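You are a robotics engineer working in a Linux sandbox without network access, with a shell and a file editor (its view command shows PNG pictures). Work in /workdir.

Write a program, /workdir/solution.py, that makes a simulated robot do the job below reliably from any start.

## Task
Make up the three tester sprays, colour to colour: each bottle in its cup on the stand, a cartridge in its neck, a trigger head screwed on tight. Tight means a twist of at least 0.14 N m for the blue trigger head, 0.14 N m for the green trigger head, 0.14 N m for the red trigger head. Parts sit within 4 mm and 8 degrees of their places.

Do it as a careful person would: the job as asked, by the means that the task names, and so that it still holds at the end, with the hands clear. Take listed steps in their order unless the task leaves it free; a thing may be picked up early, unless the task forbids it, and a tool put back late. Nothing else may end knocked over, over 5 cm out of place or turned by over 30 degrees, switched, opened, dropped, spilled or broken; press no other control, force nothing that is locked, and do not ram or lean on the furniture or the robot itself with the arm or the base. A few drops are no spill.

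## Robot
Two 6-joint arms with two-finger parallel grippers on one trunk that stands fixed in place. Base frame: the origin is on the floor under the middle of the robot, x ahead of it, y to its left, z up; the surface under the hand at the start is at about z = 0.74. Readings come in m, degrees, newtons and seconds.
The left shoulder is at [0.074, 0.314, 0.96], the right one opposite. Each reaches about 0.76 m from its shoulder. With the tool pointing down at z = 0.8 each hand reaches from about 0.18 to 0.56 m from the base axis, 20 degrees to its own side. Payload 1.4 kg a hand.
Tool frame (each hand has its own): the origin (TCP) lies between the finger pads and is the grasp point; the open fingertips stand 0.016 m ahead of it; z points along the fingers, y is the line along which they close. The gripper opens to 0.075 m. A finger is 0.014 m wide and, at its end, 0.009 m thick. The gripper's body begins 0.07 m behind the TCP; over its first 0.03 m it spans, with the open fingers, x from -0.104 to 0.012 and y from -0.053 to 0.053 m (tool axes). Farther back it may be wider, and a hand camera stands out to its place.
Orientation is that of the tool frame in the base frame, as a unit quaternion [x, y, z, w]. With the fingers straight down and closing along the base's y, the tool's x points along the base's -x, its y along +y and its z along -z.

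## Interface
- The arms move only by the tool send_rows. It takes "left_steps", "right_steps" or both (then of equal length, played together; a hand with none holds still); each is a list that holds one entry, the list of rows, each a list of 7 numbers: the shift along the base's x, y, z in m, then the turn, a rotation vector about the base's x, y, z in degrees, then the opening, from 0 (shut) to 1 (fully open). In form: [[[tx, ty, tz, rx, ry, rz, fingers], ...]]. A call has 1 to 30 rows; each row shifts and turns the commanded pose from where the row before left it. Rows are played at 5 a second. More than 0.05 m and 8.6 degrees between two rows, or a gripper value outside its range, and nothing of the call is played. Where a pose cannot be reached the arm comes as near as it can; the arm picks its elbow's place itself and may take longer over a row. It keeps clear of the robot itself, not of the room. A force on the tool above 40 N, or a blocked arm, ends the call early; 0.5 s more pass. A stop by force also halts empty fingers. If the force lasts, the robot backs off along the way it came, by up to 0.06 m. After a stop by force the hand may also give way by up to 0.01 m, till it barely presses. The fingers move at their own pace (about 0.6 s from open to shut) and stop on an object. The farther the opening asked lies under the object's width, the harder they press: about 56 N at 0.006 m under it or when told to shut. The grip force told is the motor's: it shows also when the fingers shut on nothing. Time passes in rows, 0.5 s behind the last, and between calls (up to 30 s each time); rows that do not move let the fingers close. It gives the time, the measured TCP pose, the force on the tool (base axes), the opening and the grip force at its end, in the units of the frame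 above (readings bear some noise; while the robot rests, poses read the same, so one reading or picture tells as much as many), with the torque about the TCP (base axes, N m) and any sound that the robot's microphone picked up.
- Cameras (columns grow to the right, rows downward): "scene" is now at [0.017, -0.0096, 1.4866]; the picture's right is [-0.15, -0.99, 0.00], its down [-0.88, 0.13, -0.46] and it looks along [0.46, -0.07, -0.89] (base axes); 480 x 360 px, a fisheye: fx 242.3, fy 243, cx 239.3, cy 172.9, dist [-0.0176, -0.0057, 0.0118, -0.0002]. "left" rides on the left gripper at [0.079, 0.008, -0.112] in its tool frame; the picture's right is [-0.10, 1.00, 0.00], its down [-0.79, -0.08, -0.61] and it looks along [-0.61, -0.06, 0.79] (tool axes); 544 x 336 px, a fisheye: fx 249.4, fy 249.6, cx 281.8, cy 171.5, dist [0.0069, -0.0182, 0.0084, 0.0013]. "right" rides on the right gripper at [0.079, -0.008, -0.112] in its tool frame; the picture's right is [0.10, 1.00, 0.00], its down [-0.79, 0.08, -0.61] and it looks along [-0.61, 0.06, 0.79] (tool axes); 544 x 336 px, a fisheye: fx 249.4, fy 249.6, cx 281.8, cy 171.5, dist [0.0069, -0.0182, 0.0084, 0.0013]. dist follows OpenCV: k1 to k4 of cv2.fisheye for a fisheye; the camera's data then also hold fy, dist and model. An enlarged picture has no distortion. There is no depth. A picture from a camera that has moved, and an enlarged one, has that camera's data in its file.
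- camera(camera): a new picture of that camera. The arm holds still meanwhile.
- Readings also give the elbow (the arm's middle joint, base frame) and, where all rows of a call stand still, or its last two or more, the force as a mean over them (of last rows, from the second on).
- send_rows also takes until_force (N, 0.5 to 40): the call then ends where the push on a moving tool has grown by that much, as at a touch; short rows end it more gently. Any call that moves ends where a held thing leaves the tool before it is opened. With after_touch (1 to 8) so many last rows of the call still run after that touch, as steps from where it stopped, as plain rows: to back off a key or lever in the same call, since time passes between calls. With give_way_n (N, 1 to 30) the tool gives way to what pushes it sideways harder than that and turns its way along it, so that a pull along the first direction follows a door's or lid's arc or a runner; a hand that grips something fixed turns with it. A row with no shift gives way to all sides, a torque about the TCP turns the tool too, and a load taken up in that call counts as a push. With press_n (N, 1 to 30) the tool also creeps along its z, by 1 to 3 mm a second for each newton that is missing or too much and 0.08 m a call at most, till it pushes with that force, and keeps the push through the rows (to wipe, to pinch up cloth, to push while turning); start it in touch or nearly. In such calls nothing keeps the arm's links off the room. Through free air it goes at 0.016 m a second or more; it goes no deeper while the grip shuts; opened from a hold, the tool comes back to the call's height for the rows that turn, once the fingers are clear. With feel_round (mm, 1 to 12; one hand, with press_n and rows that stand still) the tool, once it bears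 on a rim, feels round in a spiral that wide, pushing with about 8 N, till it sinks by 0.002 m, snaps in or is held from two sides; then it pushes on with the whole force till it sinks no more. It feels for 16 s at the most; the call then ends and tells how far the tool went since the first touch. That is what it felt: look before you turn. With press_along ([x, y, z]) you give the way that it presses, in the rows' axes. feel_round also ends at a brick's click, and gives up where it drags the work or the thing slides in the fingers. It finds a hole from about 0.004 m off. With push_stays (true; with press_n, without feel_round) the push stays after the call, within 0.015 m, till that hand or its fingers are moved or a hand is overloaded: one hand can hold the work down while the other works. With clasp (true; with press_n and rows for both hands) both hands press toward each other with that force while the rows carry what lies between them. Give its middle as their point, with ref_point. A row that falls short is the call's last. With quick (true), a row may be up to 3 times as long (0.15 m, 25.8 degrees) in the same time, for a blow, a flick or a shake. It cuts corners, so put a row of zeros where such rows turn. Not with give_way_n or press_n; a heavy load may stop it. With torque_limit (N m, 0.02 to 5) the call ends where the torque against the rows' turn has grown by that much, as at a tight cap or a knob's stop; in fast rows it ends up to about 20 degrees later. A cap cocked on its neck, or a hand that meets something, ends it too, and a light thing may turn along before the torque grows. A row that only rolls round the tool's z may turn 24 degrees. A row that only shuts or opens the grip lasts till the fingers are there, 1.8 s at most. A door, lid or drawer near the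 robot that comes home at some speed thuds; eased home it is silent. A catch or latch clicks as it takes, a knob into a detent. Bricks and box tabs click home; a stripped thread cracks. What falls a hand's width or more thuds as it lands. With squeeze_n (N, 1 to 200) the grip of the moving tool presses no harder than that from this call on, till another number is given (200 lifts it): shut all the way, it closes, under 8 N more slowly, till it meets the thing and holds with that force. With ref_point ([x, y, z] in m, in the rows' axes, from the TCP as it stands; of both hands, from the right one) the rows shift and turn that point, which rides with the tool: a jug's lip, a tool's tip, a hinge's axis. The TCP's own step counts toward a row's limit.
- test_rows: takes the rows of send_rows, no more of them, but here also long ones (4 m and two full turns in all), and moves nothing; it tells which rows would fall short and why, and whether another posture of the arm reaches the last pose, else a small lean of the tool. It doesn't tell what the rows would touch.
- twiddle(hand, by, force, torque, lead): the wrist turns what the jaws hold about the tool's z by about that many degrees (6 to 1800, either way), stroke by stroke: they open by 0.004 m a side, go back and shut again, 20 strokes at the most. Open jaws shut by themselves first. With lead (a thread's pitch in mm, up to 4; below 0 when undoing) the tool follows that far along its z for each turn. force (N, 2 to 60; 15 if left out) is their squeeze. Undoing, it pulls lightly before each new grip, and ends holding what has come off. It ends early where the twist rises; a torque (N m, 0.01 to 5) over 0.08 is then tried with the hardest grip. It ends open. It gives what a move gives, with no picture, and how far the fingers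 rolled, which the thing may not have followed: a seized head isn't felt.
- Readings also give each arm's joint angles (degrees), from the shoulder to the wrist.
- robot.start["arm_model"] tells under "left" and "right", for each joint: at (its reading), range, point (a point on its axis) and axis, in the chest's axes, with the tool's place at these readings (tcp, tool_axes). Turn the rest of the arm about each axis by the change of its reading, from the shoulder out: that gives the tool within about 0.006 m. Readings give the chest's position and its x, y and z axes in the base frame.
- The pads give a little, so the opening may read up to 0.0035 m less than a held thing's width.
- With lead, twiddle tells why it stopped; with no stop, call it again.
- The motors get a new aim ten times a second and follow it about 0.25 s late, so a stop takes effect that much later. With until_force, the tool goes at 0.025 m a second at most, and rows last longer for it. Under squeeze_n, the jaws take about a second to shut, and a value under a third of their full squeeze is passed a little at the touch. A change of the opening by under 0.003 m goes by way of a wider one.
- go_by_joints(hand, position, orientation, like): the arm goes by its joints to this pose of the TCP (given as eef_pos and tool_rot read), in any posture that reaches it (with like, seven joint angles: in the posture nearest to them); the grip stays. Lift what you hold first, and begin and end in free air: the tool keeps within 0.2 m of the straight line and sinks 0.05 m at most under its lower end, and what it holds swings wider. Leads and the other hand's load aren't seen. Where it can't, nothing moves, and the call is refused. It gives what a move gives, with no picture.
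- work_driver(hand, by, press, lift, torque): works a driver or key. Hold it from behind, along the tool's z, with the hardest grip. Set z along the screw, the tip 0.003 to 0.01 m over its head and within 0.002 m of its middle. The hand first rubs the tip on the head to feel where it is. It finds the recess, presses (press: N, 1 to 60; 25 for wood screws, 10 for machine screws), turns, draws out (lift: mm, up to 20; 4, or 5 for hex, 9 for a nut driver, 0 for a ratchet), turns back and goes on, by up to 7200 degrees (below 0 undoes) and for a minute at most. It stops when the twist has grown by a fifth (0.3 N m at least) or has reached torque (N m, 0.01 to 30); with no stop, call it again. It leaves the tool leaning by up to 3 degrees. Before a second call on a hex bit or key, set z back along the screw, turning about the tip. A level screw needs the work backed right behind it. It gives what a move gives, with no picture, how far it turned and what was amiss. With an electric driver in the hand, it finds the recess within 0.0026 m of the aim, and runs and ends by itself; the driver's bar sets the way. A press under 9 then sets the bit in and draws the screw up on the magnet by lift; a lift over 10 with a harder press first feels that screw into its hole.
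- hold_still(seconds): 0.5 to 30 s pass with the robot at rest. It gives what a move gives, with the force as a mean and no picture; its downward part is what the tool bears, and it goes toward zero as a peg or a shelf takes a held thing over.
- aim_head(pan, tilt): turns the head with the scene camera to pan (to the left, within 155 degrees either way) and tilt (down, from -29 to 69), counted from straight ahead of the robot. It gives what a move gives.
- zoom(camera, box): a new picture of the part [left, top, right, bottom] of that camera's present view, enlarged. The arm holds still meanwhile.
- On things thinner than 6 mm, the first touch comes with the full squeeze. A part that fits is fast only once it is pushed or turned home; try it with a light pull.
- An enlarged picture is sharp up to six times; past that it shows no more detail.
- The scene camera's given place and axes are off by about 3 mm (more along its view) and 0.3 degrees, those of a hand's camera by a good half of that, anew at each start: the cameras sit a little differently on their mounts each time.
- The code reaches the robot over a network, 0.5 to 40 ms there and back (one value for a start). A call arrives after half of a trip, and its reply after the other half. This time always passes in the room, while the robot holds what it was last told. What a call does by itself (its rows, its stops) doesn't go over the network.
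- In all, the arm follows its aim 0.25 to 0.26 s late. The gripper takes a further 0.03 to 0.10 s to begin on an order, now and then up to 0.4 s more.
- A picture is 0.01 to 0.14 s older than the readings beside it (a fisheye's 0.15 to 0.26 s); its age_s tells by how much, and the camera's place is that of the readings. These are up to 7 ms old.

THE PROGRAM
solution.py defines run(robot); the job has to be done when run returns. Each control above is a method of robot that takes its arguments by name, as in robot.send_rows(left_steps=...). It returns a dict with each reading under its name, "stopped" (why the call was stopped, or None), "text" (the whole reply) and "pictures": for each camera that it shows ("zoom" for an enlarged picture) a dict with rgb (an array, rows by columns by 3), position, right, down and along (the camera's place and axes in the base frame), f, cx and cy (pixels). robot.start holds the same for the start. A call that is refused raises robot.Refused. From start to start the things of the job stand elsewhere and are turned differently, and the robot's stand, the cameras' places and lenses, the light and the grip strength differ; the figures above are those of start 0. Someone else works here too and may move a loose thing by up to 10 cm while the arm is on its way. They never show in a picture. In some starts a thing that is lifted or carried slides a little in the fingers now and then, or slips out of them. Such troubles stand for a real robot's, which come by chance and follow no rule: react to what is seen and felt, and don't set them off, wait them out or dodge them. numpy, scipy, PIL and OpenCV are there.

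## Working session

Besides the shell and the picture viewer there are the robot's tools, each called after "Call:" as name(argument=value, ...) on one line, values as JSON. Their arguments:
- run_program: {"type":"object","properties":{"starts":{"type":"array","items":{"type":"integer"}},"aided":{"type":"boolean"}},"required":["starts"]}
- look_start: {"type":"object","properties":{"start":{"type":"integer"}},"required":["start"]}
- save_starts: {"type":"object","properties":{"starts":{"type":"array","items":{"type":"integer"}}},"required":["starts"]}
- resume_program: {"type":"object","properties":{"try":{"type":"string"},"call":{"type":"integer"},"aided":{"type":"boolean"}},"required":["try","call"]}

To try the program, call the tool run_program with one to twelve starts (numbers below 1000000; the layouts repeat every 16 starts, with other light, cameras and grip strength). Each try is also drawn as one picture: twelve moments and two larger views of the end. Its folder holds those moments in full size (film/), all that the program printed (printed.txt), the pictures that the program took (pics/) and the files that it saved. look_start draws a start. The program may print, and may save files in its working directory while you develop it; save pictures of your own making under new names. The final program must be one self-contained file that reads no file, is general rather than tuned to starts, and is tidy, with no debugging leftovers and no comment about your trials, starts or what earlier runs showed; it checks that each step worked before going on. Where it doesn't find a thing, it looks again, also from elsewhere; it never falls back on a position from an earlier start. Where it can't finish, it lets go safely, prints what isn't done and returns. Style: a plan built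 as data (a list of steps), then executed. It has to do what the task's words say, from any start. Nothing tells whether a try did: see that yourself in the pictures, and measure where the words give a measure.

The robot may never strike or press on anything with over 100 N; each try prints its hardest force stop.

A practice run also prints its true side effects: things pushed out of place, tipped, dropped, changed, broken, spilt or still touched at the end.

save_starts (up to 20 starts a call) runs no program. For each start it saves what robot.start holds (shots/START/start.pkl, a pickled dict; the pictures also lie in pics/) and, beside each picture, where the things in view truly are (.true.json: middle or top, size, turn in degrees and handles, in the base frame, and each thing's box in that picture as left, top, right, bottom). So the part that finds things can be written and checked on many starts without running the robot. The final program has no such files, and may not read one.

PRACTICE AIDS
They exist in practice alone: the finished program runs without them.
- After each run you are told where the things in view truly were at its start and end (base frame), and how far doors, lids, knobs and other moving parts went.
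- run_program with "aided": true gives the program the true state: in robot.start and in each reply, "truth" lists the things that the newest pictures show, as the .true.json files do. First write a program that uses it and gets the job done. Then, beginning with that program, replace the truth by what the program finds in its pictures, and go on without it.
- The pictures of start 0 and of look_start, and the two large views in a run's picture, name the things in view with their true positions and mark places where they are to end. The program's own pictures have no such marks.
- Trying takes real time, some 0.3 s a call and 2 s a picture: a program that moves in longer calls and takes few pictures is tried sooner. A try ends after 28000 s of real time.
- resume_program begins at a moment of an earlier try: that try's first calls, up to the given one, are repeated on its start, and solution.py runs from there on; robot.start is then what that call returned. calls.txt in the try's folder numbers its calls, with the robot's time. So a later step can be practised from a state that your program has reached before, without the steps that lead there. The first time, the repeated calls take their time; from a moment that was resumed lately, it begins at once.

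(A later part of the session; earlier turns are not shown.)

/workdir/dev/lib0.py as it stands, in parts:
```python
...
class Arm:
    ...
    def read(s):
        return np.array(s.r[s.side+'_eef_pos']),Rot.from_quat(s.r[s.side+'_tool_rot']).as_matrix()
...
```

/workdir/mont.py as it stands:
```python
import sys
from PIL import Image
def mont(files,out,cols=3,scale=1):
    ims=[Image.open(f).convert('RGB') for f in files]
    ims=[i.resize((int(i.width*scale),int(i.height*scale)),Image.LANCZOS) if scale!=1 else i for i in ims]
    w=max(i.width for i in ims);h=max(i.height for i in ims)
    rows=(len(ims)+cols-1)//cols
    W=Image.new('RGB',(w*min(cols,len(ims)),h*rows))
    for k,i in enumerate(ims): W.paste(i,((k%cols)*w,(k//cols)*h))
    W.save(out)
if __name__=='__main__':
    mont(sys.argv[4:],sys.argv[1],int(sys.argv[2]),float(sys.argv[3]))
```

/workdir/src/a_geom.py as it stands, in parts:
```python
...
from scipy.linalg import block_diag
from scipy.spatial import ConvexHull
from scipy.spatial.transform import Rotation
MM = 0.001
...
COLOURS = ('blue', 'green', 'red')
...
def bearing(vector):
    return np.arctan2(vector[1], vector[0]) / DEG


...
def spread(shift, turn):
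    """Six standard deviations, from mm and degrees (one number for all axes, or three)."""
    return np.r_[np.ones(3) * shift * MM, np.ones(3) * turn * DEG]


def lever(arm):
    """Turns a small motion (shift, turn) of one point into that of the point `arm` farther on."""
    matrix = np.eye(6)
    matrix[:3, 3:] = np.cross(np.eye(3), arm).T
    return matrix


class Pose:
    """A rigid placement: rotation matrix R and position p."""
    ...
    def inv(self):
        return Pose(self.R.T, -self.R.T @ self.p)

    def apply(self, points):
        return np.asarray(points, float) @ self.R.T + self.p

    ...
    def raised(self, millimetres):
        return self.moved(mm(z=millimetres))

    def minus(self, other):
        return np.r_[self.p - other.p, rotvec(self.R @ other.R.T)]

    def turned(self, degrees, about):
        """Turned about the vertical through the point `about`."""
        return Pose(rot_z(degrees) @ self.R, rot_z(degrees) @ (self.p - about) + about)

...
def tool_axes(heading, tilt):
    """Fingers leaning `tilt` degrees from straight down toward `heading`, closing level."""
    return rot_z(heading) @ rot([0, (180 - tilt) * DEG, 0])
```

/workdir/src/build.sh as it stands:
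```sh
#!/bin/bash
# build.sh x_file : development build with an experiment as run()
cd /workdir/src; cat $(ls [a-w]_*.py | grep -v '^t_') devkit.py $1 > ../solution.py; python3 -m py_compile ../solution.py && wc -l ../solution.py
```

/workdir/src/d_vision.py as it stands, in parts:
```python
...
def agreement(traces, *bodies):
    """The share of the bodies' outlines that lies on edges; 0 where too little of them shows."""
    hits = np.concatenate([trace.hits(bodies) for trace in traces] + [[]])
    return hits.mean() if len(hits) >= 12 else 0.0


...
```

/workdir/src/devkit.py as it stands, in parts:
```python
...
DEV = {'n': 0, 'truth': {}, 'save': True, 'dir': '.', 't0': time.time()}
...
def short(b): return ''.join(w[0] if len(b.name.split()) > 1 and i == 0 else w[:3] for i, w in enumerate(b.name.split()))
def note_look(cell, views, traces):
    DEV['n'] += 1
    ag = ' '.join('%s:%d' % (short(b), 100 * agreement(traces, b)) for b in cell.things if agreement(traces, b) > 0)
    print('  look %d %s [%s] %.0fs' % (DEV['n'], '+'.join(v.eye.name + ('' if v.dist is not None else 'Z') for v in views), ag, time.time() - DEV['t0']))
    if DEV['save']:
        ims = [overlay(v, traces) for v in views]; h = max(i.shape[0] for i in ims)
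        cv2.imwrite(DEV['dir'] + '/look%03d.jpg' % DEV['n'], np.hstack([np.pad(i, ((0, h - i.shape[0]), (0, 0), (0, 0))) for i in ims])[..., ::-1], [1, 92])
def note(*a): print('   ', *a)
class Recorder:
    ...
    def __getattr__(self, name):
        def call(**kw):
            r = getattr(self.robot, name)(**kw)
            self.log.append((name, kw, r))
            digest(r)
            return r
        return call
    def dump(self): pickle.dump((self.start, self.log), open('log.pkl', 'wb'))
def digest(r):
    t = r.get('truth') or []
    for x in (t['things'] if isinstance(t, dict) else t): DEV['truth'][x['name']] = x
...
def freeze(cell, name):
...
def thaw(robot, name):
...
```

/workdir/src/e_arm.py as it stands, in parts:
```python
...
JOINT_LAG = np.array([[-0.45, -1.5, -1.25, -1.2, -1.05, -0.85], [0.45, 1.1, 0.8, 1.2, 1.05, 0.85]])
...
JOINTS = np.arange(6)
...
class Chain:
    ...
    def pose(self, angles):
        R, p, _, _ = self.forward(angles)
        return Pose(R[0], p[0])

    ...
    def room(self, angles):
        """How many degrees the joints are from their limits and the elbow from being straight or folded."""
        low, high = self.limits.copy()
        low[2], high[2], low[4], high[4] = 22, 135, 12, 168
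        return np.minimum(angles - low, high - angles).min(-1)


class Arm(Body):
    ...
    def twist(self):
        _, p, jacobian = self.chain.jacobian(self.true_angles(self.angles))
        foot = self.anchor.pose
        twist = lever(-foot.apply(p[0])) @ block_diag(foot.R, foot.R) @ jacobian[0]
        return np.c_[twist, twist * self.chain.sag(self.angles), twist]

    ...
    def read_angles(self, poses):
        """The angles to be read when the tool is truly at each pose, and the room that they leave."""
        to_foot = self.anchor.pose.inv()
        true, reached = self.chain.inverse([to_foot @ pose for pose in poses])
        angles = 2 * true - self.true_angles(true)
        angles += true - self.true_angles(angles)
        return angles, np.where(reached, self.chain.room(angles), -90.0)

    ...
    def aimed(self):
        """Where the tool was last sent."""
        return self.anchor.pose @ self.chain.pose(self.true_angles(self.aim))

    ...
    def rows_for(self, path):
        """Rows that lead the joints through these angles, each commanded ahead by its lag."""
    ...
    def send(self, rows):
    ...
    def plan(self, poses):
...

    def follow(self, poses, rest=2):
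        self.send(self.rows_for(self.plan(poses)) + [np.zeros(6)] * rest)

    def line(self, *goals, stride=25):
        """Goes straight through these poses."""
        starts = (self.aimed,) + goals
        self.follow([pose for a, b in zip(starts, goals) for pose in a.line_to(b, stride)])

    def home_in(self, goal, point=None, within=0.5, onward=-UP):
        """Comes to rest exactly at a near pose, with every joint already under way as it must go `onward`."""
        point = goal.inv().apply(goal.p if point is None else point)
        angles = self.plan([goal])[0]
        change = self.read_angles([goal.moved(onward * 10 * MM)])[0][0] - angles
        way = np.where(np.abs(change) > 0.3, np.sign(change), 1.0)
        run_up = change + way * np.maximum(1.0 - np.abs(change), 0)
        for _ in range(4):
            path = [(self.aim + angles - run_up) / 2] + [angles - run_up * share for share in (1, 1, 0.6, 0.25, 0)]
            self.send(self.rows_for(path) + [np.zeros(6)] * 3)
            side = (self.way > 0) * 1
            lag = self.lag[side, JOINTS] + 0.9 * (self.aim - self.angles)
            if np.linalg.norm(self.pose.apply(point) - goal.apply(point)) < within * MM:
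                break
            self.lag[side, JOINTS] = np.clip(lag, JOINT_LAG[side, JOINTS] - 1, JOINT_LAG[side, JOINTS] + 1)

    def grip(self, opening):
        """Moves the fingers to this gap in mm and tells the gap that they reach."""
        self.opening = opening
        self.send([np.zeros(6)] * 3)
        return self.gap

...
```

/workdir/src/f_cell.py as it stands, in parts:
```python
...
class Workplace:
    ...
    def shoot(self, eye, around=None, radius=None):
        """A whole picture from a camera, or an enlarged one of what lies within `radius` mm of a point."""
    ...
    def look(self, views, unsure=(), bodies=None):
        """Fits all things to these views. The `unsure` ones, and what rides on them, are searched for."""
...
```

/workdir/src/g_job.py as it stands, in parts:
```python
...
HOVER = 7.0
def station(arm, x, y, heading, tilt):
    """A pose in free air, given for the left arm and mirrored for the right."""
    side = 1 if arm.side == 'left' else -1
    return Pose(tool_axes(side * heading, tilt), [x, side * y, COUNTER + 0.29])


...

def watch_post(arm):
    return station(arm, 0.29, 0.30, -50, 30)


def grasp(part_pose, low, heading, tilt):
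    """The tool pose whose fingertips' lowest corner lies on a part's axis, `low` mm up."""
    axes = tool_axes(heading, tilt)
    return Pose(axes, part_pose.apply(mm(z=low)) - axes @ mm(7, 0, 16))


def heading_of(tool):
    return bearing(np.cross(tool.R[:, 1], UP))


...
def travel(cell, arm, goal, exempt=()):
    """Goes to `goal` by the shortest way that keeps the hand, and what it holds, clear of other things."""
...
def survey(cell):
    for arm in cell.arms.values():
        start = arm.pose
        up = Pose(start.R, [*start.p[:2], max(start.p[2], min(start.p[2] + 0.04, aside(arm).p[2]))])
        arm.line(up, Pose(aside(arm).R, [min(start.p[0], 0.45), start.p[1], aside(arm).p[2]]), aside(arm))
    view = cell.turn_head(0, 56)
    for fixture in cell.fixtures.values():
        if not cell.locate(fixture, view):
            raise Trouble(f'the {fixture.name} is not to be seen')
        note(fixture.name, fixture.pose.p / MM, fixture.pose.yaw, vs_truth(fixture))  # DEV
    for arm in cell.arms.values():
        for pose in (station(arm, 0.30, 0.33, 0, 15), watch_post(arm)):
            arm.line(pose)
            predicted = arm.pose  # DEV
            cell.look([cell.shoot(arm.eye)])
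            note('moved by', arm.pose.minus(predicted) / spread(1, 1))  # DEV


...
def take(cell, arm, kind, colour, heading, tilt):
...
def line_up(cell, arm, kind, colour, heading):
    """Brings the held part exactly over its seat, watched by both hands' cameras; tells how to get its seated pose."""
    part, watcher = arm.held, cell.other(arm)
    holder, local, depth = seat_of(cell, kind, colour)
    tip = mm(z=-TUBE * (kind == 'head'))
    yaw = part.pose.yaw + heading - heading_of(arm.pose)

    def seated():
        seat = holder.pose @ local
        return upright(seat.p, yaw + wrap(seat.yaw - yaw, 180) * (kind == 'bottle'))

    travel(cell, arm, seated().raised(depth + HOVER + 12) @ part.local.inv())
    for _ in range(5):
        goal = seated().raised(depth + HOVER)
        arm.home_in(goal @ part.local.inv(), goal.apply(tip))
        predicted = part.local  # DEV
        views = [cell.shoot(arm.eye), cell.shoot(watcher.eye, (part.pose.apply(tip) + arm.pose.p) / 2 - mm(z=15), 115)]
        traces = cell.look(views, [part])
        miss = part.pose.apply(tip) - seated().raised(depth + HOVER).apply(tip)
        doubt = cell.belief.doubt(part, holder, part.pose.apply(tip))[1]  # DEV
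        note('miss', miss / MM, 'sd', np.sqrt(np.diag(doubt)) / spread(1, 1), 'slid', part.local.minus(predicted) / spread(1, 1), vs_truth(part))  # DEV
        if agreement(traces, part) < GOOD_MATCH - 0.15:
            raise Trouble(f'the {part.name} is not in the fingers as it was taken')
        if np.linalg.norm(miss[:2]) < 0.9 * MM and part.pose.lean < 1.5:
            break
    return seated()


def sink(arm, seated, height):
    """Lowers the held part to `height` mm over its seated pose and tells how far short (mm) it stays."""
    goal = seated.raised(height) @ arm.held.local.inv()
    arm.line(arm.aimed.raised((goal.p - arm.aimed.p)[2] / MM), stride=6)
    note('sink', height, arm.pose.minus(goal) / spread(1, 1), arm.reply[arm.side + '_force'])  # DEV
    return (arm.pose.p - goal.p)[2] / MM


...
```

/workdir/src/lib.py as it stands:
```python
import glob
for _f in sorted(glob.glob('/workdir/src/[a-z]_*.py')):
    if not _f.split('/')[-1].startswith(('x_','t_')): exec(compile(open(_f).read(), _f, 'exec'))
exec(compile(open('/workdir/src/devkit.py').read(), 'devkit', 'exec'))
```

Call:
run_program(starts=[4], aided=true)

```text
start 4: the program ran to its end; ended at 84 s after 55 calls; force stops 0; side effects: none; picture: runs/008_start4/film.png
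truly, at the start (base frame, m): tester stand middle [0.442, 0.005, 0.76], turned -72.0 degrees; blue tester bottle middle [0.453, 0.354, 0.816], turned -90.0 degrees; blue cartridge middle [0.543, 0.266, 0.774], turned -90.0 degrees; green tester bottle middle [0.543, 0.354, 0.816], turned -90.0 degrees; green cartridge middle [0.363, 0.266, 0.774], turned -90.0 degrees; red tester bottle middle [0.363, 0.354, 0.816], turned -90.0 degrees; red cartridge middle [0.453, 0.266, 0.774], turned -90.0 degrees; blue trigger head middle [0.546, -0.284, 0.836], turned -5.0 degrees; green trigger head middle [0.456, -0.276, 0.836], turned -5.0 degrees; red trigger head middle [0.366, -0.269, 0.836], turned -5.0 degrees; sprayer board middle [0.457, -0.265, 0.796], turned -95.0 degrees; blue dishcloth middle [0.381, -0.602, 0.753]; shelf divider middle [0.36, 0.547, 0.775], turned 0.0 degrees; yellow tray middle [0.58, -0.602, 0.752], turned -90.0 degrees; shelf divider middle [0.41, 0.547, 0.775], turned 0.0 degrees; shelf divider middle [0.46, 0.547, 0.775], turned 0.0 degrees
truly, at the end (base frame, m): tester stand middle [0.442, 0.005, 0.76], turned -72.0 degrees; blue tester bottle middle [0.453, 0.354, 0.816], turned -90.0 degrees; blue cartridge middle [0.543, 0.266, 0.774], turned -90.0 degrees; green tester bottle middle [0.543, 0.354, 0.816], turned -90.0 degrees; green cartridge middle [0.363, 0.266, 0.774], turned -90.0 degrees; red tester bottle middle [0.363, 0.354, 0.816], turned -90.0 degrees; red cartridge middle [0.453, 0.266, 0.774], turned -90.0 degrees; blue trigger head middle [0.546, -0.284, 0.836], turned -5.0 degrees; green trigger head middle [0.456, -0.276, 0.836], turned -5.0 degrees; red trigger head middle [0.366, -0.269, 0.836], turned -5.0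 degrees; sprayer board middle [0.457, -0.265, 0.796], turned -95.0 degrees; blue dishcloth middle [0.381, -0.602, 0.753]; bottle board middle [0.453, 0.316, 0.756], turned -90.0 degrees; tester leaflet middle [0.722, 0.033, 0.873], turned -92.0 degrees; yellow tray middle [0.58, -0.602, 0.752], turned -90.0 degrees
0.49, 2.83]
down [ 0.2 -0.5 -2.6] [ 0.09  0.51  3.45 -4.41 -0.18 -0.09] [0.24, 0.61, 2.96]
down [ 0.6 -0.5 -3.7] [ 0.07  0.63  3.54 -4.63 -0.17 -0.09] [0.47, 0.62, 2.93]
down [ 0.5 -0.5 -3.9] [ 0.08  0.64  3.56 -4.62 -0.17 -0.09] [0.21, 0.47, 2.83]
down [ 0.4 -0.5 -4.2] [ 0.08  0.62  3.66 -4.71 -0.17 -0.09] [0.34, 0.43, 2.66]
down [ 0.2 -0.2 -5.6] [ 0.06  0.63  3.97 -5.01 -0.16 -0.09] [-0.05, 0.42, 2.83]
y [ 0.1 -0.1  0.1] [ 2.52  2.34  3.85 -4.98  1.02  2.01] [-5.17, 3.84, -1.38]
y [ 0.2 -0.2  0.2] [ 2.52  2.34  3.83 -5.    1.01  2.01] [-5.2, 4.02, -0.95]
y [ 0.3 -0.5  0.3] [ 2.54  2.38  3.77 -4.98  1.01  2.11] [-4.41, 3.53, -1.12]
y [-0.1 -1.7  0.2] [ 2.74  2.41  3.75 -5.01  1.11  2.22] [-4.96, 3.75, -1.15]
y [-0.1 -1.8 -0.1] [ 2.75  2.47  3.73 -5.01  1.1   2.22] [-5.12, 4.04, -1.18]
y [ 0.1 -1.9  0. ] [ 2.74  2.5   3.67 -4.99  1.11  2.31] [-5.18, 3.82, -0.93]
y [ 0.2 -2.1 -0.3] [ 2.75  2.57  3.64 -5.    1.1   2.32] [-5.37, 3.64, -1.54]
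y [ 0.3 -2.2 -0.2] [ 2.76  2.57  3.62 -5.02  1.1   2.32] [-5.35, 4.07, -1.23]
y [ 0.3 -2.8 -1.2] [ 2.87  2.79  3.54 -5.01  1.23  2.41] [-5.45, 4.09, -1.79]
y [ 0.3 -3.5 -1.7] [ 2.93  2.9   3.5  -5.05  1.21  2.52] [-4.9, 4.46, -0.92]
x [ 0.2  0.2 -1.2] [ 2.49  6.21 -1.12 -5.29  1.22  2.31] [-6.99, 3.3, -2.17]
x [ 2.2 -0.3  0.8] [ 2.42  6.31 -1.63 -5.19  1.21  2.31] [-6.79, 2.87, -1.85]
x [ 3.5 -0.8  0.2] [ 2.39  6.66 -1.98 -5.16  1.19  2.32] [-6.39, 3.16, -2.08]
x [ 3.7 -0.7  0.2] [ 2.37  6.71 -2.05 -5.11  1.2   2.32] [-5.58, 2.18, -1.92]
x [4.1 0.1 0.2] [ 2.26  6.71 -2.05 -5.11  1.2   2.32] [-6.15, 2.75, -1.95]
x [ 4.2  0.1 -0.3] [ 2.25  6.79 -2.07 -5.12  1.2   2.32] [-6.81, 3.0, -1.78]
x [ 4.4  0.2 -0.2] [ 2.23  6.79 -2.09 -5.14  1.21  2.31] [-6.34, 2.96, -1.74]
x [ 5.7 -0.4  0.4] [ 2.23  7.04 -2.55 -4.97  1.21  2.21] [-6.45, 3.1, -1.74]
x [ 5.9 -0.3  0. ] [ 2.21  7.12 -2.59 -4.97  1.22  2.21] [-6.56, 3.37, -2.03]
x [ 6.1 -0.3  0.1] [ 2.2   7.14 -2.63 -4.96  1.22  2.21] [-6.37, 3.16, -1.67]
[0.29, -0.27, 0.9] 50 [[ 12.91 -45.29 162.06  13.96  99.85   8.38]] every row is in reach
[0.36, -0.27, 0.8] 25 [[  6.35  10.22 140.15   4.77  92.67   5.76]] every row is in reach
[0.33, -0.27, 0.8] 25 [[  7.13   4.5  146.99   3.68  93.     6.48]] every row is in reach
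[0.3, -0.27, 0.8] 25 [[  8.14  -1.79 153.5    3.52  93.43   7.39]] every row is in reach
[0.33, -0.27, 0.87] 45 [[  9.28 -22.4  157.89  -0.1   96.54   6.59]] every row is in reach
[0.33, -0.27, 0.8] 40 [[  8.66  -1.31 161.94 -20.3   95.55   6.66]] every row is in reach
```

```bash
cd /workdir/runs; head -40 $(ls -d 0* | tail -1)/printed.txt
```

```text
fast [-0.3 -0.6  3.4] [ 0.07 -0.33 -0.26  0.29 -0.06  0.01] [0.48, 0.45, 2.68]
fast [-0.5 -1.7  2.3] [ 0.3  -0.28 -0.05 -0.01  0.22  0.21] [0.22, 1.16, 2.56]
fast [-0.6  0.5 -0.2] [-0.09 -0.35  0.56 -0.43 -0.18 -0.09] [0.97, 0.83, 2.28]
fast [-2.4  0.9  1.8] [-0.01 -0.5   0.19  0.43 -0.07  0.11] [-0.59, 1.15, 2.05]
fast [-0.4 -0.6  4.2] [-0.   -0.51 -0.16  0.19 -0.28 -0.09] [0.68, 0.58, 2.99]
fast [-1.   0.4  1. ] [-0.07 -0.47  0.45 -0.23 -0.19  0.01] [0.02, 1.03, 2.32]
slow [-1.2  0.   0. ] [ 0.04 -0.09  0.06  0.2  -0.09 -0.08] [-0.87, 1.57, 1.68]
slow [-0.2 -0.8  3.6] [-0.   -0.49 -0.04 -0.   -0.28  0.01] [0.31, 0.58, 2.66]
slow [0.3 0.4 2.5] [-0.17 -0.39  0.06 -0.1  -0.29 -0.09] [0.29, 0.69, 2.8]
slow [-0.4 -0.7  1.3] [ 0.03 -0.36  0.28 -0.3  -0.19  0.01] [0.39, 1.2, 2.59]
slow [ 0.  -0.1  2.6] [-0.16 -0.36 -0.01  0.01 -0.4   0.12] [0.42, 0.78, 2.8]
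slow [ 0.2 -0.4  2.4] [-0.06 -0.35  0.04 -0.14 -0.29 -0.18] [0.11, 0.45, 2.81]
still [ 0.1 -0.4  2.2] [-0.06 -0.34  0.06 -0.13 -0.29 -0.08] [0.22, 0.69, 2.77]
still [ 0.  -0.1  2.1] [-0.08 -0.34  0.06 -0.08 -0.25 -0.1 ] [0.08, 0.68, 2.83]
still [-0.1 -0.2  1.8] [-0.06 -0.3   0.07 -0.08 -0.25 -0.1 ] [0.16, 0.9, 2.64]
down [ 0.2  0.  -0.5] [ 0.03  0.39  3.1  -3.94 -0.19 -0.09] [0.22, 0.66, 3.14]
down [ 0.1  0.  -0.7] [ 0.03  0.38  3.16 -3.99 -0.19 -0.09] [0.51, 0.57, 2.81]
down [ 0.3 -0.2 -2. ] [ 0.04  0.47  3.35 -4.29 -0.19 -0.08] [0.2, 0.68, 2.87]
down [ 0.2 -0.2 -2.2] [ 0.05  0.49  3.37 -4.28 -0.2  -0.08] [0.2, 0.85, 3.03]
down [ 0.1 -0.2 -2.4] [ 0.07  0.5   3.38 -4.28 -0.17 -0.09] [0.25, 0.49, 2.83]
down [ 0.2 -0.5 -2.6] [ 0.09  0.51  3.45 -4.41 -0.18 -0.09] [0.24, 0.61, 2.96]
down [ 0.6 -0.5 -3.7] [ 0.07  0.63  3.54 -4.63 -0.17 -0.09] [0.47, 0.62, 2.93]
down [ 0.5 -0.5 -3.9] [ 0.08  0.64  3.56 -4.62 -0.17 -0.09] [0.21, 0.47, 2.83]
down [ 0.4 -0.5 -4.2] [ 0.08  0.62  3.66 -4.71 -0.17 -0.09] [0.34, 0.43, 2.66]
down [ 0.2 -0.2 -5.6] [ 0.06  0.63  3.97 -5.01 -0.16 -0.09] [-0.05, 0.42, 2.83]
y [ 0.1 -0.1  0.1] [ 2.52  2.34  3.85 -4.98  1.02  2.01] [-5.17, 3.84, -1.38]
y [ 0.2 -0.2  0.2] [ 2.52  2.34  3.83 -5.    1.01  2.01] [-5.2, 4.02, -0.95]
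y [ 0.3 -0.5  0.3] [ 2.54  2.38  3.77 -4.98  1.01  2.11] [-4.41, 3.53, -1.12]
y [-0.1 -1.7  0.2] [ 2.74  2.41  3.75 -5.01  1.11  2.22] [-4.96, 3.75, -1.15]
y [-0.1 -1.8 -0.1] [ 2.75  2.47  3.73 -5.01  1.1   2.22] [-5.12, 4.04, -1.18]
y [ 0.1 -1.9  0. ] [ 2.74  2.5   3.67 -4.99  1.11  2.31] [-5.18, 3.82, -0.93]
y [ 0.2 -2.1 -0.3] [ 2.75  2.57  3.64 -5.    1.1   2.32] [-5.37, 3.64, -1.54]
y [ 0.3 -2.2 -0.2] [ 2.76  2.57  3.62 -5.02  1.1   2.32] [-5.35, 4.07, -1.23]
y [ 0.3 -2.8 -1.2] [ 2.87  2.79  3.54 -5.01  1.23  2.41] [-5.45, 4.09, -1.79]
y [ 0.3 -3.5 -1.7] [ 2.93  2.9   3.5  -5.05  1.21  2.52] [-4.9, 4.46, -0.92]
x [ 0.2  0.2 -1.2] [ 2.49  6.21 -1.12 -5.29  1.22  2.31] [-6.99, 3.3, -2.17]
x [ 2.2 -0.3  0.8] [ 2.42  6.31 -1.63 -5.19  1.21  2.31] [-6.79, 2.87, -1.85]
x [ 3.5 -0.8  0.2] [ 2.39  6.66 -1.98 -5.16  1.19  2.32] [-6.39, 3.16, -2.08]
x [ 3.7 -0.7  0.2] [ 2.37  6.71 -2.05 -5.11  1.2   2.32] [-5.58, 2.18, -1.92]
x [4.1 0.1 0.2] [ 2.26  6.71 -2.05 -5.11  1.2   2.32] [-6.15, 2.75, -1.95]
```

```bash
cd /workdir/src && python3 - <<'E'
s=open('e_arm.py').read()
i=s.index('    def home_in(');j=s.index('    def grip(')
s=s[:i]+'''    def home_in(self, goal, point=None, within=0.6):
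        """Comes to rest with a point of the tool exactly where a near pose has it, ready to go on downward.

        A run-up takes up each joint's friction and play; from then on the joints only creep onward.
        """
        point = goal.inv().apply(goal.p if point is None else point)
        angles = self.plan([goal])[0]
        change = self.read_angles([goal.raised(-10)])[0][0] - angles
        way = np.where(np.abs(change) > 0.3, np.sign(change), self.way)
        if np.any(way != self.way) or ((self.angles - angles) * way).max() > 0.6:
            run_up = change + way * np.maximum(1.0 - np.abs(change), 0)
            self.send(self.rows_for([angles - run_up * share for share in (1, 1, 0.6, 0.3, 0.1)]) + [np.zeros(6)])
        for _ in range(6):
            miss = lever(self.pose.R @ point) @ goal.minus(self.pose)
            note('     creep', miss / spread(1, 1))  # DEV
            if np.linalg.norm(miss * [1, 1, 0.3, 0.015, 0.015, 0.015]) < within * MM:
                break
            scale = spread((0.25, 0.25, 0.8), 0.5)
            effect = lever(self.pose.apply(point)) @ self.twist()[:, :6] * self.way / scale[:, None]
            step = nnls(np.r_[effect, np.eye(6)], np.r_[miss / scale, np.zeros(6)])[0]
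            self.accept()
            self.send(self.rows_for([self.angles + 0.9 * step * self.way]) + [np.zeros(6)])
        self.accept()

    def accept(self):
        """Takes the present rest as the aim, and its lags as those of friction."""
        side = (self.way > 0) * 1
        usual = JOINT_LAG[side, JOINTS]
        self.lag[side, JOINTS] = np.clip(self.sent - self.angles, usual - 1.5, usual + 1.5)
        self.aim = self.turning = self.angles

'''+s[j:]
s=s.replace('''        low[2], high[2], low[4], high[4] = 22, 135, 12, 168''','''        low[1], low[2], high[2], low[4], high[4] = -42, 22, 165, 12, 168''')
s=s.replace('''    def follow(self, poses, rest=2):''','''    def follow(self, poses, rest=1):''')
s=s.replace('''        self.send([np.zeros(6)] * 3)
        return self.gap''','''        self.send([np.zeros(6)])
        return self.gap''')
open('e_arm.py','w').write(s)
s=open('a_geom.py').read()
s=s.replace("from scipy.spatial import ConvexHull","from scipy.optimize import nnls\nfrom scipy.spatial import ConvexHull")
open('a_geom.py','w').write(s)
s=open('devkit.py').read()
s=s.replace("            r = getattr(self.robot, name)(**kw)\n","            t0 = time.time(); r = getattr(self.robot, name)(**kw); DEV[name] = DEV.get(name, 0) + time.time() - t0\n")
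s=s.replace("    def dump(self): pickle.dump((self.start, self.log), open('log.pkl', 'wb'))","""    def dump(self):
        pickle.dump((self.start, self.log), open('log.pkl', 'wb'))
        print('real time %d' % (time.time() - DEV['t0']), {k: int(DEV[k]) for k in ('send_rows', 'camera', 'zoom') if k in DEV}, 'cpu %d' % time.process_time())""")
s=s.replace("""    ag = ' '.join('%s:%d' % (short(b), 100 * agreement(traces, b)) for b in cell.things if agreement(traces, b) > 0)""","""    ag = ' '.join('%s:%d' % (short(b), 100 * a) for b in cell.things for a in [agreement(traces, b)] if 0 < a < 0.7 or b.anchor in cell.arms.values())""")
open('devkit.py','w').write(s)
E
cat > t_head.py <<'E'
exec(open('/workdir/src/lib.py').read())
cell=thaw(None,'../runs/007_start4/cell.pkl');a=cell.arms['right']
for c in COLOURS:
    part=cell.parts['head',c];print(c,part.pose.p,part.pose.yaw)
    for h in (75,85,-85):
        print(' take',h,np.array([a.read_angles([grasp(part.pose,5,h,t)])[1][0] for t in (15,25,35,45,55,65)]).round())
    b=cell.parts['bottle',c].pose
    print(' radial',bearing(b.p-a.shoulder),np.linalg.norm((b.p-a.shoulder)[:2]))
    for z in (131,255):
      for t in (15,25,35,45,55,65):
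        print('  z',z,'t',t,np.array([a.read_angles([grasp(b.raised(z),5,h,t) for h in range(-60,141,20)])[1]]).round())
E
python3 t_head.py; cd ../runs/007_start4; python3 ../../mont.py /tmp/a.png 2 0.8 look033.jpg look046.jpg look019.jpg look047.jpg
```

```text
blue [ 0.55 -0.27  0.85] -94.81101475373084
 take 75 [20. 26. 30. 33. 23. 13.]
 take 85 [17. 18. 18. 17. 12.  3.]
 take -85 [ 14.  13.  10.   4.  -6. -90.]
 radial 50.22237509578197 0.5483982902751202
  z 131 t 15 [[-90. -90. -90. -90. -90. -90. -90. -90. -90. -90. -90.]]
  z 131 t 25 [[-90. -90. -90. -90.  17.  24.  24.  18. -90. -90. -90.]]
  z 131 t 35 [[-90. -90. -90.  28.  43.  49.  50.  44.  29. -90. -90.]]
  z 131 t 45 [[-90. -90.   1.  41.  53.  67.  68.  54.  41.   8. -90.]]
  z 131 t 55 [[-90. -90.  15.  32.  47.  62.  61.  48.  32.  20. -90.]]
  z 131 t 65 [[-90. -90.  13.  23.  42.  50.  50.  43.  24.  13. -90.]]
  z 255 t 15 [[-90. -90. -90. -90. -90. -90. -90. -90. -90. -90. -90.]]
  z 255 t 25 [[-90. -90. -90. -90. -90. -90. -90. -90. -90. -90. -90.]]
  z 255 t 35 [[-90. -90. -90. -90. -90.  10.  10. -90. -90. -90. -90.]]
  z 255 t 45 [[-90. -90. -90. -90.  33.  43.  43.  34.  -1. -90. -90.]]
  z 255 t 55 [[-90. -90. -90.  29.  47.  62.  63.  48.  32. -90. -90.]]
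  z 255 t 65 [[-90. -90. -90.  23.  42.  58.  57.  43.  24. -90. -90.]]
green [ 0.46 -0.26  0.85] -94.32450875689901
 take 75 [36. 40. 40. 33. 23. 13.]
 take 85 [33. 33. 28. 22. 14.  2.]
 take -85 [ 29.  24.  18.  11.   1. -12.]
 radial 38.59097310486657 0.49603792286484427
  z 131 t 15 [[-0.  8. 15. 21. 24. 25. 24. 20. 15.  7. -1.]]
  z 131 t 25 [[-90.  11.  26.  37.  44.  46.  44.  37.  25.  10. -90.]]
  z 131 t 35 [[-90.  13.  36.  52.  62.  65.  61.  51.  34.  10. -90.]]
  z 131 t 45 [[-90.  13.  37.  47.  61.  58.  60.  45.  36.   9. -90.]]
  z 131 t 55 [[-90.  11.  27.  39.  49.  46.  50.  38.  26.   5. -90.]]
  z 131 t 65 [[-90.   4.  17.  32.  38.  35.  39.  30.  15.  -4. -90.]]
  z 255 t 15 [[-90. -90. -90. -90. -90. -90. -90. -90. -90. -90. -90.]]
  z 255 t 25 [[-90. -90. -90. -90.   8.  12.   7. -90. -90. -90. -90.]]
  z 255 t 35 [[-90. -90.  -2.  23.  34.  37.  33.  21. -90. -90. -90.]]
  z 255 t 45 [[-90. -90.  15.  40.  52.  56.  52.  38.  12. -90. -90.]]
  z 255 t 55 [[-90. -90.  27.  39.  53.  51.  53.  38.  23. -90. -90.]]
  z 255 t 65 [[-90. -90.  17.  32.  48.  45.  49.  30.  15. -90. -90.]]
red [ 0.37 -0.25  0.85] -94.96620085517762
 take 75 [43. 45. 41. 33. 23. 13.]
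 take 85 [40. 35. 28. 20. 10. -4.]
 take -85 [ 27.  20.  12.   2.  -9. -22.]
 radial 24.923642533295197 0.46856425235284915
  z 131 t 15 [[14. 21. 26. 30. 32. 31. 29. 24. 18. 11.  1.]]
  z 131 t 25 [[14. 28. 39. 47. 50. 49. 44. 34. 22.  7. -9.]]
  z 131 t 35 [[ 13.  34.  51.  62.  64.  65.  56.  44.  24.   1. -90.]]
  z 131 t 45 [[  9.  35.  43.  55.  51.  52.  49.  38.  25.  -8. -90.]]
  z 131 t 55 [[  2.  24.  34.  44.  39.  40.  42.  28.  23. -90. -90.]]
  z 131 t 65 [[ -9.  14.  26.  34.  28.  30.  35.  18.  13. -90. -90.]]
  z 255 t 15 [[-90. -90. -90. -90. -90. -90. -90. -90. -90. -90. -90.]]
  z 255 t 25 [[-90. -90.   7.  16.  20.  19.  13.  -0. -90. -90. -90.]]
  z 255 t 35 [[-90.   2.  23.  35.  40.  38.  30.  14. -90. -90. -90.]]
  z 255 t 45 [[-90.  11.  37.  51.  52.  53.  46.  26.  -8. -90. -90.]]
  z 255 t 55 [[-90.  18.  34.  49.  45.  46.  42.  28.  -5. -90. -90.]]
  z 255 t 65 [[-90.  14.  26.  44.  40.  41.  35.  18.  -7. -90. -90.]]
```

View /tmp/a.png

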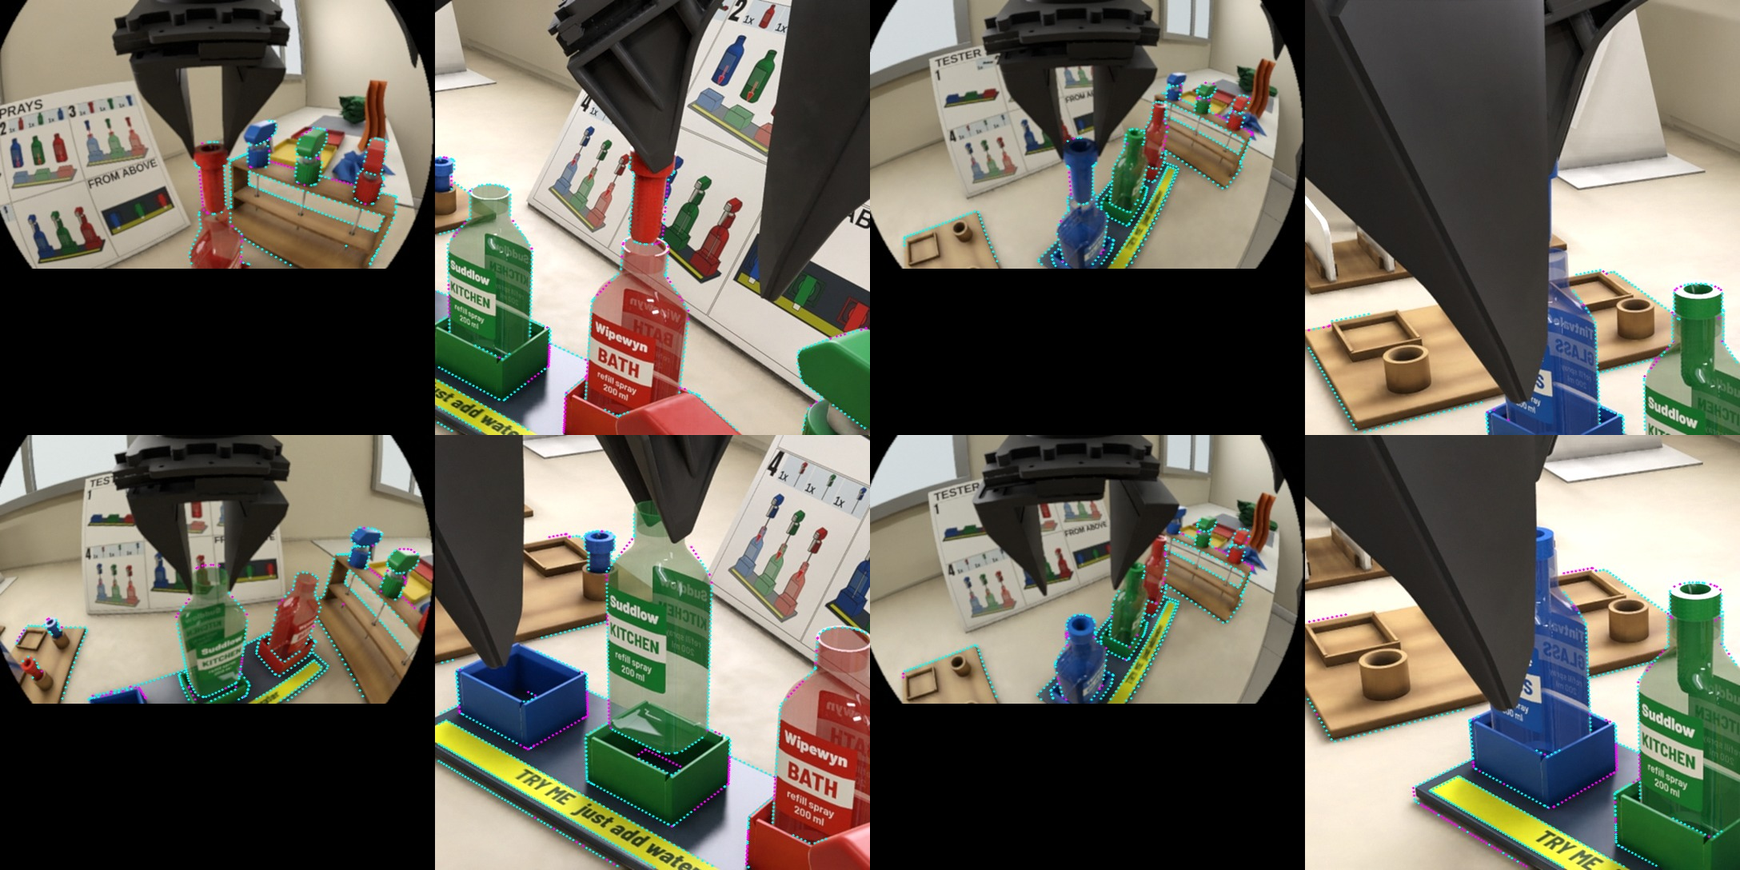

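```bash
cd /workdir/src && python3 - <<'E'
s=open('g_job.py').read()
s=s.replace('''def watch_post(arm):
    return station(arm, 0.29, 0.30, -50, 30)
''','''def watch_post(arm, target):
    """Where an idle hand looks at the other's work through its open fingers."""
    post = station(arm, 0.30, 0.29, 0, 0)
    return Pose(tool_axes(bearing(target - post.p), 40), post.p)
''')
s=s.replace("watch_post(arm)):","watch_post(arm, cell.fixtures['stand'].pose.p)):")
s=s.replace('''    travel(cell, arm, seated().raised(depth + HOVER + 12) @ part.local.inv())
''','''    travel(cell, watcher, watch_post(watcher, holder.pose.p))
    travel(cell, arm, seated().raised(depth + HOVER + 12) @ part.local.inv())
''')
open('g_job.py','w').write(s)
E
cat > x_3.py <<'E'
def tr(name):
    t = DEV['truth'].get(name); return t and (t['centre'], t['yaw'], t['tilt'])
def run(robot):
    robot = Recorder(robot)
    try:
        cell = thaw(robot, '/workdir/runs/007_start4/cell.pkl')
        arm = cell.arms['right']; part = cell.parts['head', 'green']
        take(cell, arm, 'head', 'green', 85, 42)
        seated = line_up(cell, arm, 'head', 'green', 45)
        axis = seated.p
        def show(tag):
            r = arm.reply
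            print(tag, 'hd %.1f' % heading_of(arm.pose), 'z %.1f' % (part.pose.p[2] / MM), arm.pose.minus(arm.aimed)[:3] / MM, 'F', r['right_force'], 'T', r['right_ft_torque'], 'gap %.1f' % arm.gap, tr('green trigger head'), tr('green tester bottle'), tr('tester stand'))
        for h in (100, 80, 50, 25): sink(arm, seated, h); show(h)
        arm.line(arm.aimed.turned(55, axis)); show('ccw')
        freeze(cell, 'cell.pkl')
        for h in (15, 10, 6, 3, 0, -3): sink(arm, seated, h); show(h)
        cell.look([cell.shoot(arm.eye), cell.shoot(cell.arms['left'].eye, axis, 70)], [part])
        for k in range(8):
            arm.follow([arm.aimed.turned(-3.75 * (i + 1), axis) for i in range(4)]); show('cw')
        cell.look([cell.shoot(arm.eye), cell.shoot(cell.arms['left'].eye, axis, 70)], [part])
        arm.grip(60); show('open')
    except Trouble as t:
        print('TROUBLE', t)
    finally:
        robot.dump()
E
./build.sh x_3.py
```

```text
1299 ../solution.py
```

Call:
resume_program(try="007_start4", call=261, aided=true)

```text
start 4: the program ran to its end; ended at 561 s after 50 calls; force stops 0; side effects: none; picture: runs/009_start4/film.png
truly, at the start (base frame, m): tester stand middle [0.442, 0.005, 0.76], turned -72.0 degrees; blue tester bottle middle [0.453, 0.354, 0.816], turned -90.0 degrees; blue cartridge middle [0.543, 0.266, 0.774], turned -90.0 degrees; green tester bottle middle [0.543, 0.354, 0.816], turned -90.0 degrees; green cartridge middle [0.363, 0.266, 0.774], turned -90.0 degrees; red tester bottle middle [0.363, 0.354, 0.816], turned -90.0 degrees; red cartridge middle [0.453, 0.266, 0.774], turned -90.0 degrees; blue trigger head middle [0.546, -0.284, 0.836], turned -5.0 degrees; green trigger head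 middle [0.456, -0.276, 0.836], turned -5.0 degrees; red trigger head middle [0.366, -0.269, 0.836], turned -5.0 degrees; sprayer board middle [0.457, -0.265, 0.796], turned -95.0 degrees; blue dishcloth middle [0.381, -0.602, 0.753]; shelf divider middle [0.36, 0.547, 0.775], turned 0.0 degrees; yellow tray middle [0.58, -0.602, 0.752], turned -90.0 degrees; shelf divider middle [0.41, 0.547, 0.775], turned 0.0 degrees; shelf divider middle [0.46, 0.547, 0.775], turned 0.0 degrees
truly, at the end (base frame, m): tester stand middle [0.442, 0.005, 0.76], turned -72.0 degrees; blue tester bottle middle [0.41, 0.119, 0.817], turned -70.0 degrees; blue cartridge middle [0.411, 0.118, 0.869], turned -119.0 degrees; green tester bottle middle [0.447, 0.006, 0.817], turned -75.0 degrees; green cartridge middle [0.448, 0.006, 0.869], turned -167.0 degrees; red tester bottle middle [0.484, -0.105, 0.817], turned -71.0 degrees; red cartridge middle [0.483, -0.105, 0.869], turned -60.0 degrees; blue trigger head middle [0.546, -0.284, 0.836], turned -5.0 degrees; green trigger head middle [0.437, 0.01, 0.859], turned -108.0 degrees; red trigger head middle [0.366, -0.269, 0.836], turned -5.0 degrees; tester leaflet middle [0.722, 0.033, 0.873], turned -92.0 degrees; sprayer board middle [0.457, -0.265, 0.796], turned -95.0 degrees; bottle board middle [0.452, 0.316, 0.756], turned -90.0 degrees; shelf divider middle [0.36, 0.547, 0.775], turned 0.0 degrees; shelf divider middle [0.41, 0.547, 0.775], turned 0.0 degrees; shelf divider middle [0.46, 0.547, 0.775], turned 0.0 degrees
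, 0.09, -0.04] gap 34.7 ([0.453, -0.005, 0.877], 10.0, 2) ([0.448, 0.007, 0.817], -73.0, 1) ([0.442, 0.005, 0.76], -72.0, 0)
    sink 0 [ 6.71 -1.58  8.6   0.01 -1.24 54.82] [-1.1, 0.7, 2.1]
0 hd 99.6 z 888.5 [ 2.09 -0.61  8.6 ] F [-1.1, 0.7, 2.1] T [-0.1, 0.09, -0.06] gap 34.7 ([0.452, -0.005, 0.874], 10.0, 2) ([0.448, 0.007, 0.817], -73.0, 1) ([0.442, 0.005, 0.76], -72.0, 0)
    sink -3 [ 8.14 -0.68  8.54  0.01 -1.44 54.83] [0.6, -0.4, 2.3]
-3 hd 99.6 z 885.4 [3.52 0.29 8.55] F [0.6, -0.4, 2.3] T [-0.09, 0.09, -0.08] gap 34.7 ([0.454, -0.004, 0.871], 10.0, 2) ([0.449, 0.007, 0.817], -73.0, 2) ([0.442, 0.005, 0.76], -72.0, 0)
  look 5 right+leftZ [gbot:50 ghea:80] 707s
cw hd 85.2 z 875.5 [-1.23  2.33 -0.51] F [7.0, 2.8, 1.6] T [-0.03, 0.12, 0.11] gap 34.7 ([0.446, -0.004, 0.86], -5.0, 0) ([0.447, 0.006, 0.817], -77.0, 0) ([0.442, 0.005, 0.76], -72.0, 0)
cw hd 70.2 z 875.8 [-0.39  2.46 -0.21] F [7.6, 3.2, 0.9] T [-0.05, 0.11, 0.1] gap 34.7 ([0.443, -0.004, 0.86], -20.0, 0) ([0.447, 0.006, 0.817], -77.0, 0) ([0.442, 0.005, 0.76], -72.0, 0)
cw hd 55.4 z 875.4 [-0.28  2.42 -0.63] F [6.9, 3.2, 0.2] T [-0.03, 0.07, 0.16] gap 34.7 ([0.441, -0.002, 0.86], -35.0, 0) ([0.447, 0.007, 0.817], -77.0, 0) ([0.442, 0.005, 0.76], -72.0, 0)
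cw hd 40.2 z 875.6 [ 0.41  2.54 -0.39] F [6.2, 3.8, 1.1] T [-0.05, 0.13, 0.15] gap 34.7 ([0.439, 0.0, 0.86], -50.0, 0) ([0.447, 0.007, 0.817], -77.0, 0) ([0.442, 0.005, 0.76], -72.0, 0)
cw hd 25.3 z 880.1 [0.55 1.41 4.03] F [-3.6, -4.0, -2.3] T [0.08, -0.14, 0.11] gap 34.7 ([0.437, 0.002, 0.865], -65.0, 0) ([0.447, 0.006, 0.823], -77.0, 0) ([0.442, 0.005, 0.76], -72.0, 0)
cw hd 10.2 z 882.4 [0.42 0.96 6.41] F [-3.5, -5.4, -2.7] T [0.08, -0.12, 0.12] gap 34.7 ([0.436, 0.004, 0.868], -80.0, 0) ([0.447, 0.006, 0.825], -77.0, 0) ([0.442, 0.005, 0.76], -72.0, 0)
cw hd -5.0 z 882.4 [0.96 0.33 6.35] F [-3.4, -6.4, -1.6] T [0.04, -0.11, 0.12] gap 34.7 ([0.436, 0.007, 0.868], -95.0, 0) ([0.447, 0.006, 0.826], -77.0, 0) ([0.442, 0.005, 0.76], -72.0, 0)
cw hd -19.9 z 882.7 [ 0.62 -0.61  6.64] F [-4.6, -7.8, -2.5] T [0.06, -0.07, 0.11] gap 34.7 ([0.436, 0.01, 0.868], -110.0, 0) ([0.447, 0.006, 0.826], -77.0, 0) ([0.442, 0.005, 0.76], -72.0, 0)
  look 6 right+leftZ [sta:66 gbot:50 ghea:88] 742s
open hd -19.5 z 883.7 [ 0.82 -1.01  7.17] F [-0.5, -0.9, 0.0] T [0.02, -0.03, 0.01] gap 60.5 ([0.437, 0.01, 0.859], -108.0, 0) ([0.447, 0.006, 0.817], -75.0, 0) ([0.442, 0.005, 0.76], -72.0, 0)
real time 747 {'send_rows': 112, 'camera': 14, 'zoom': 10} cpu 9
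```

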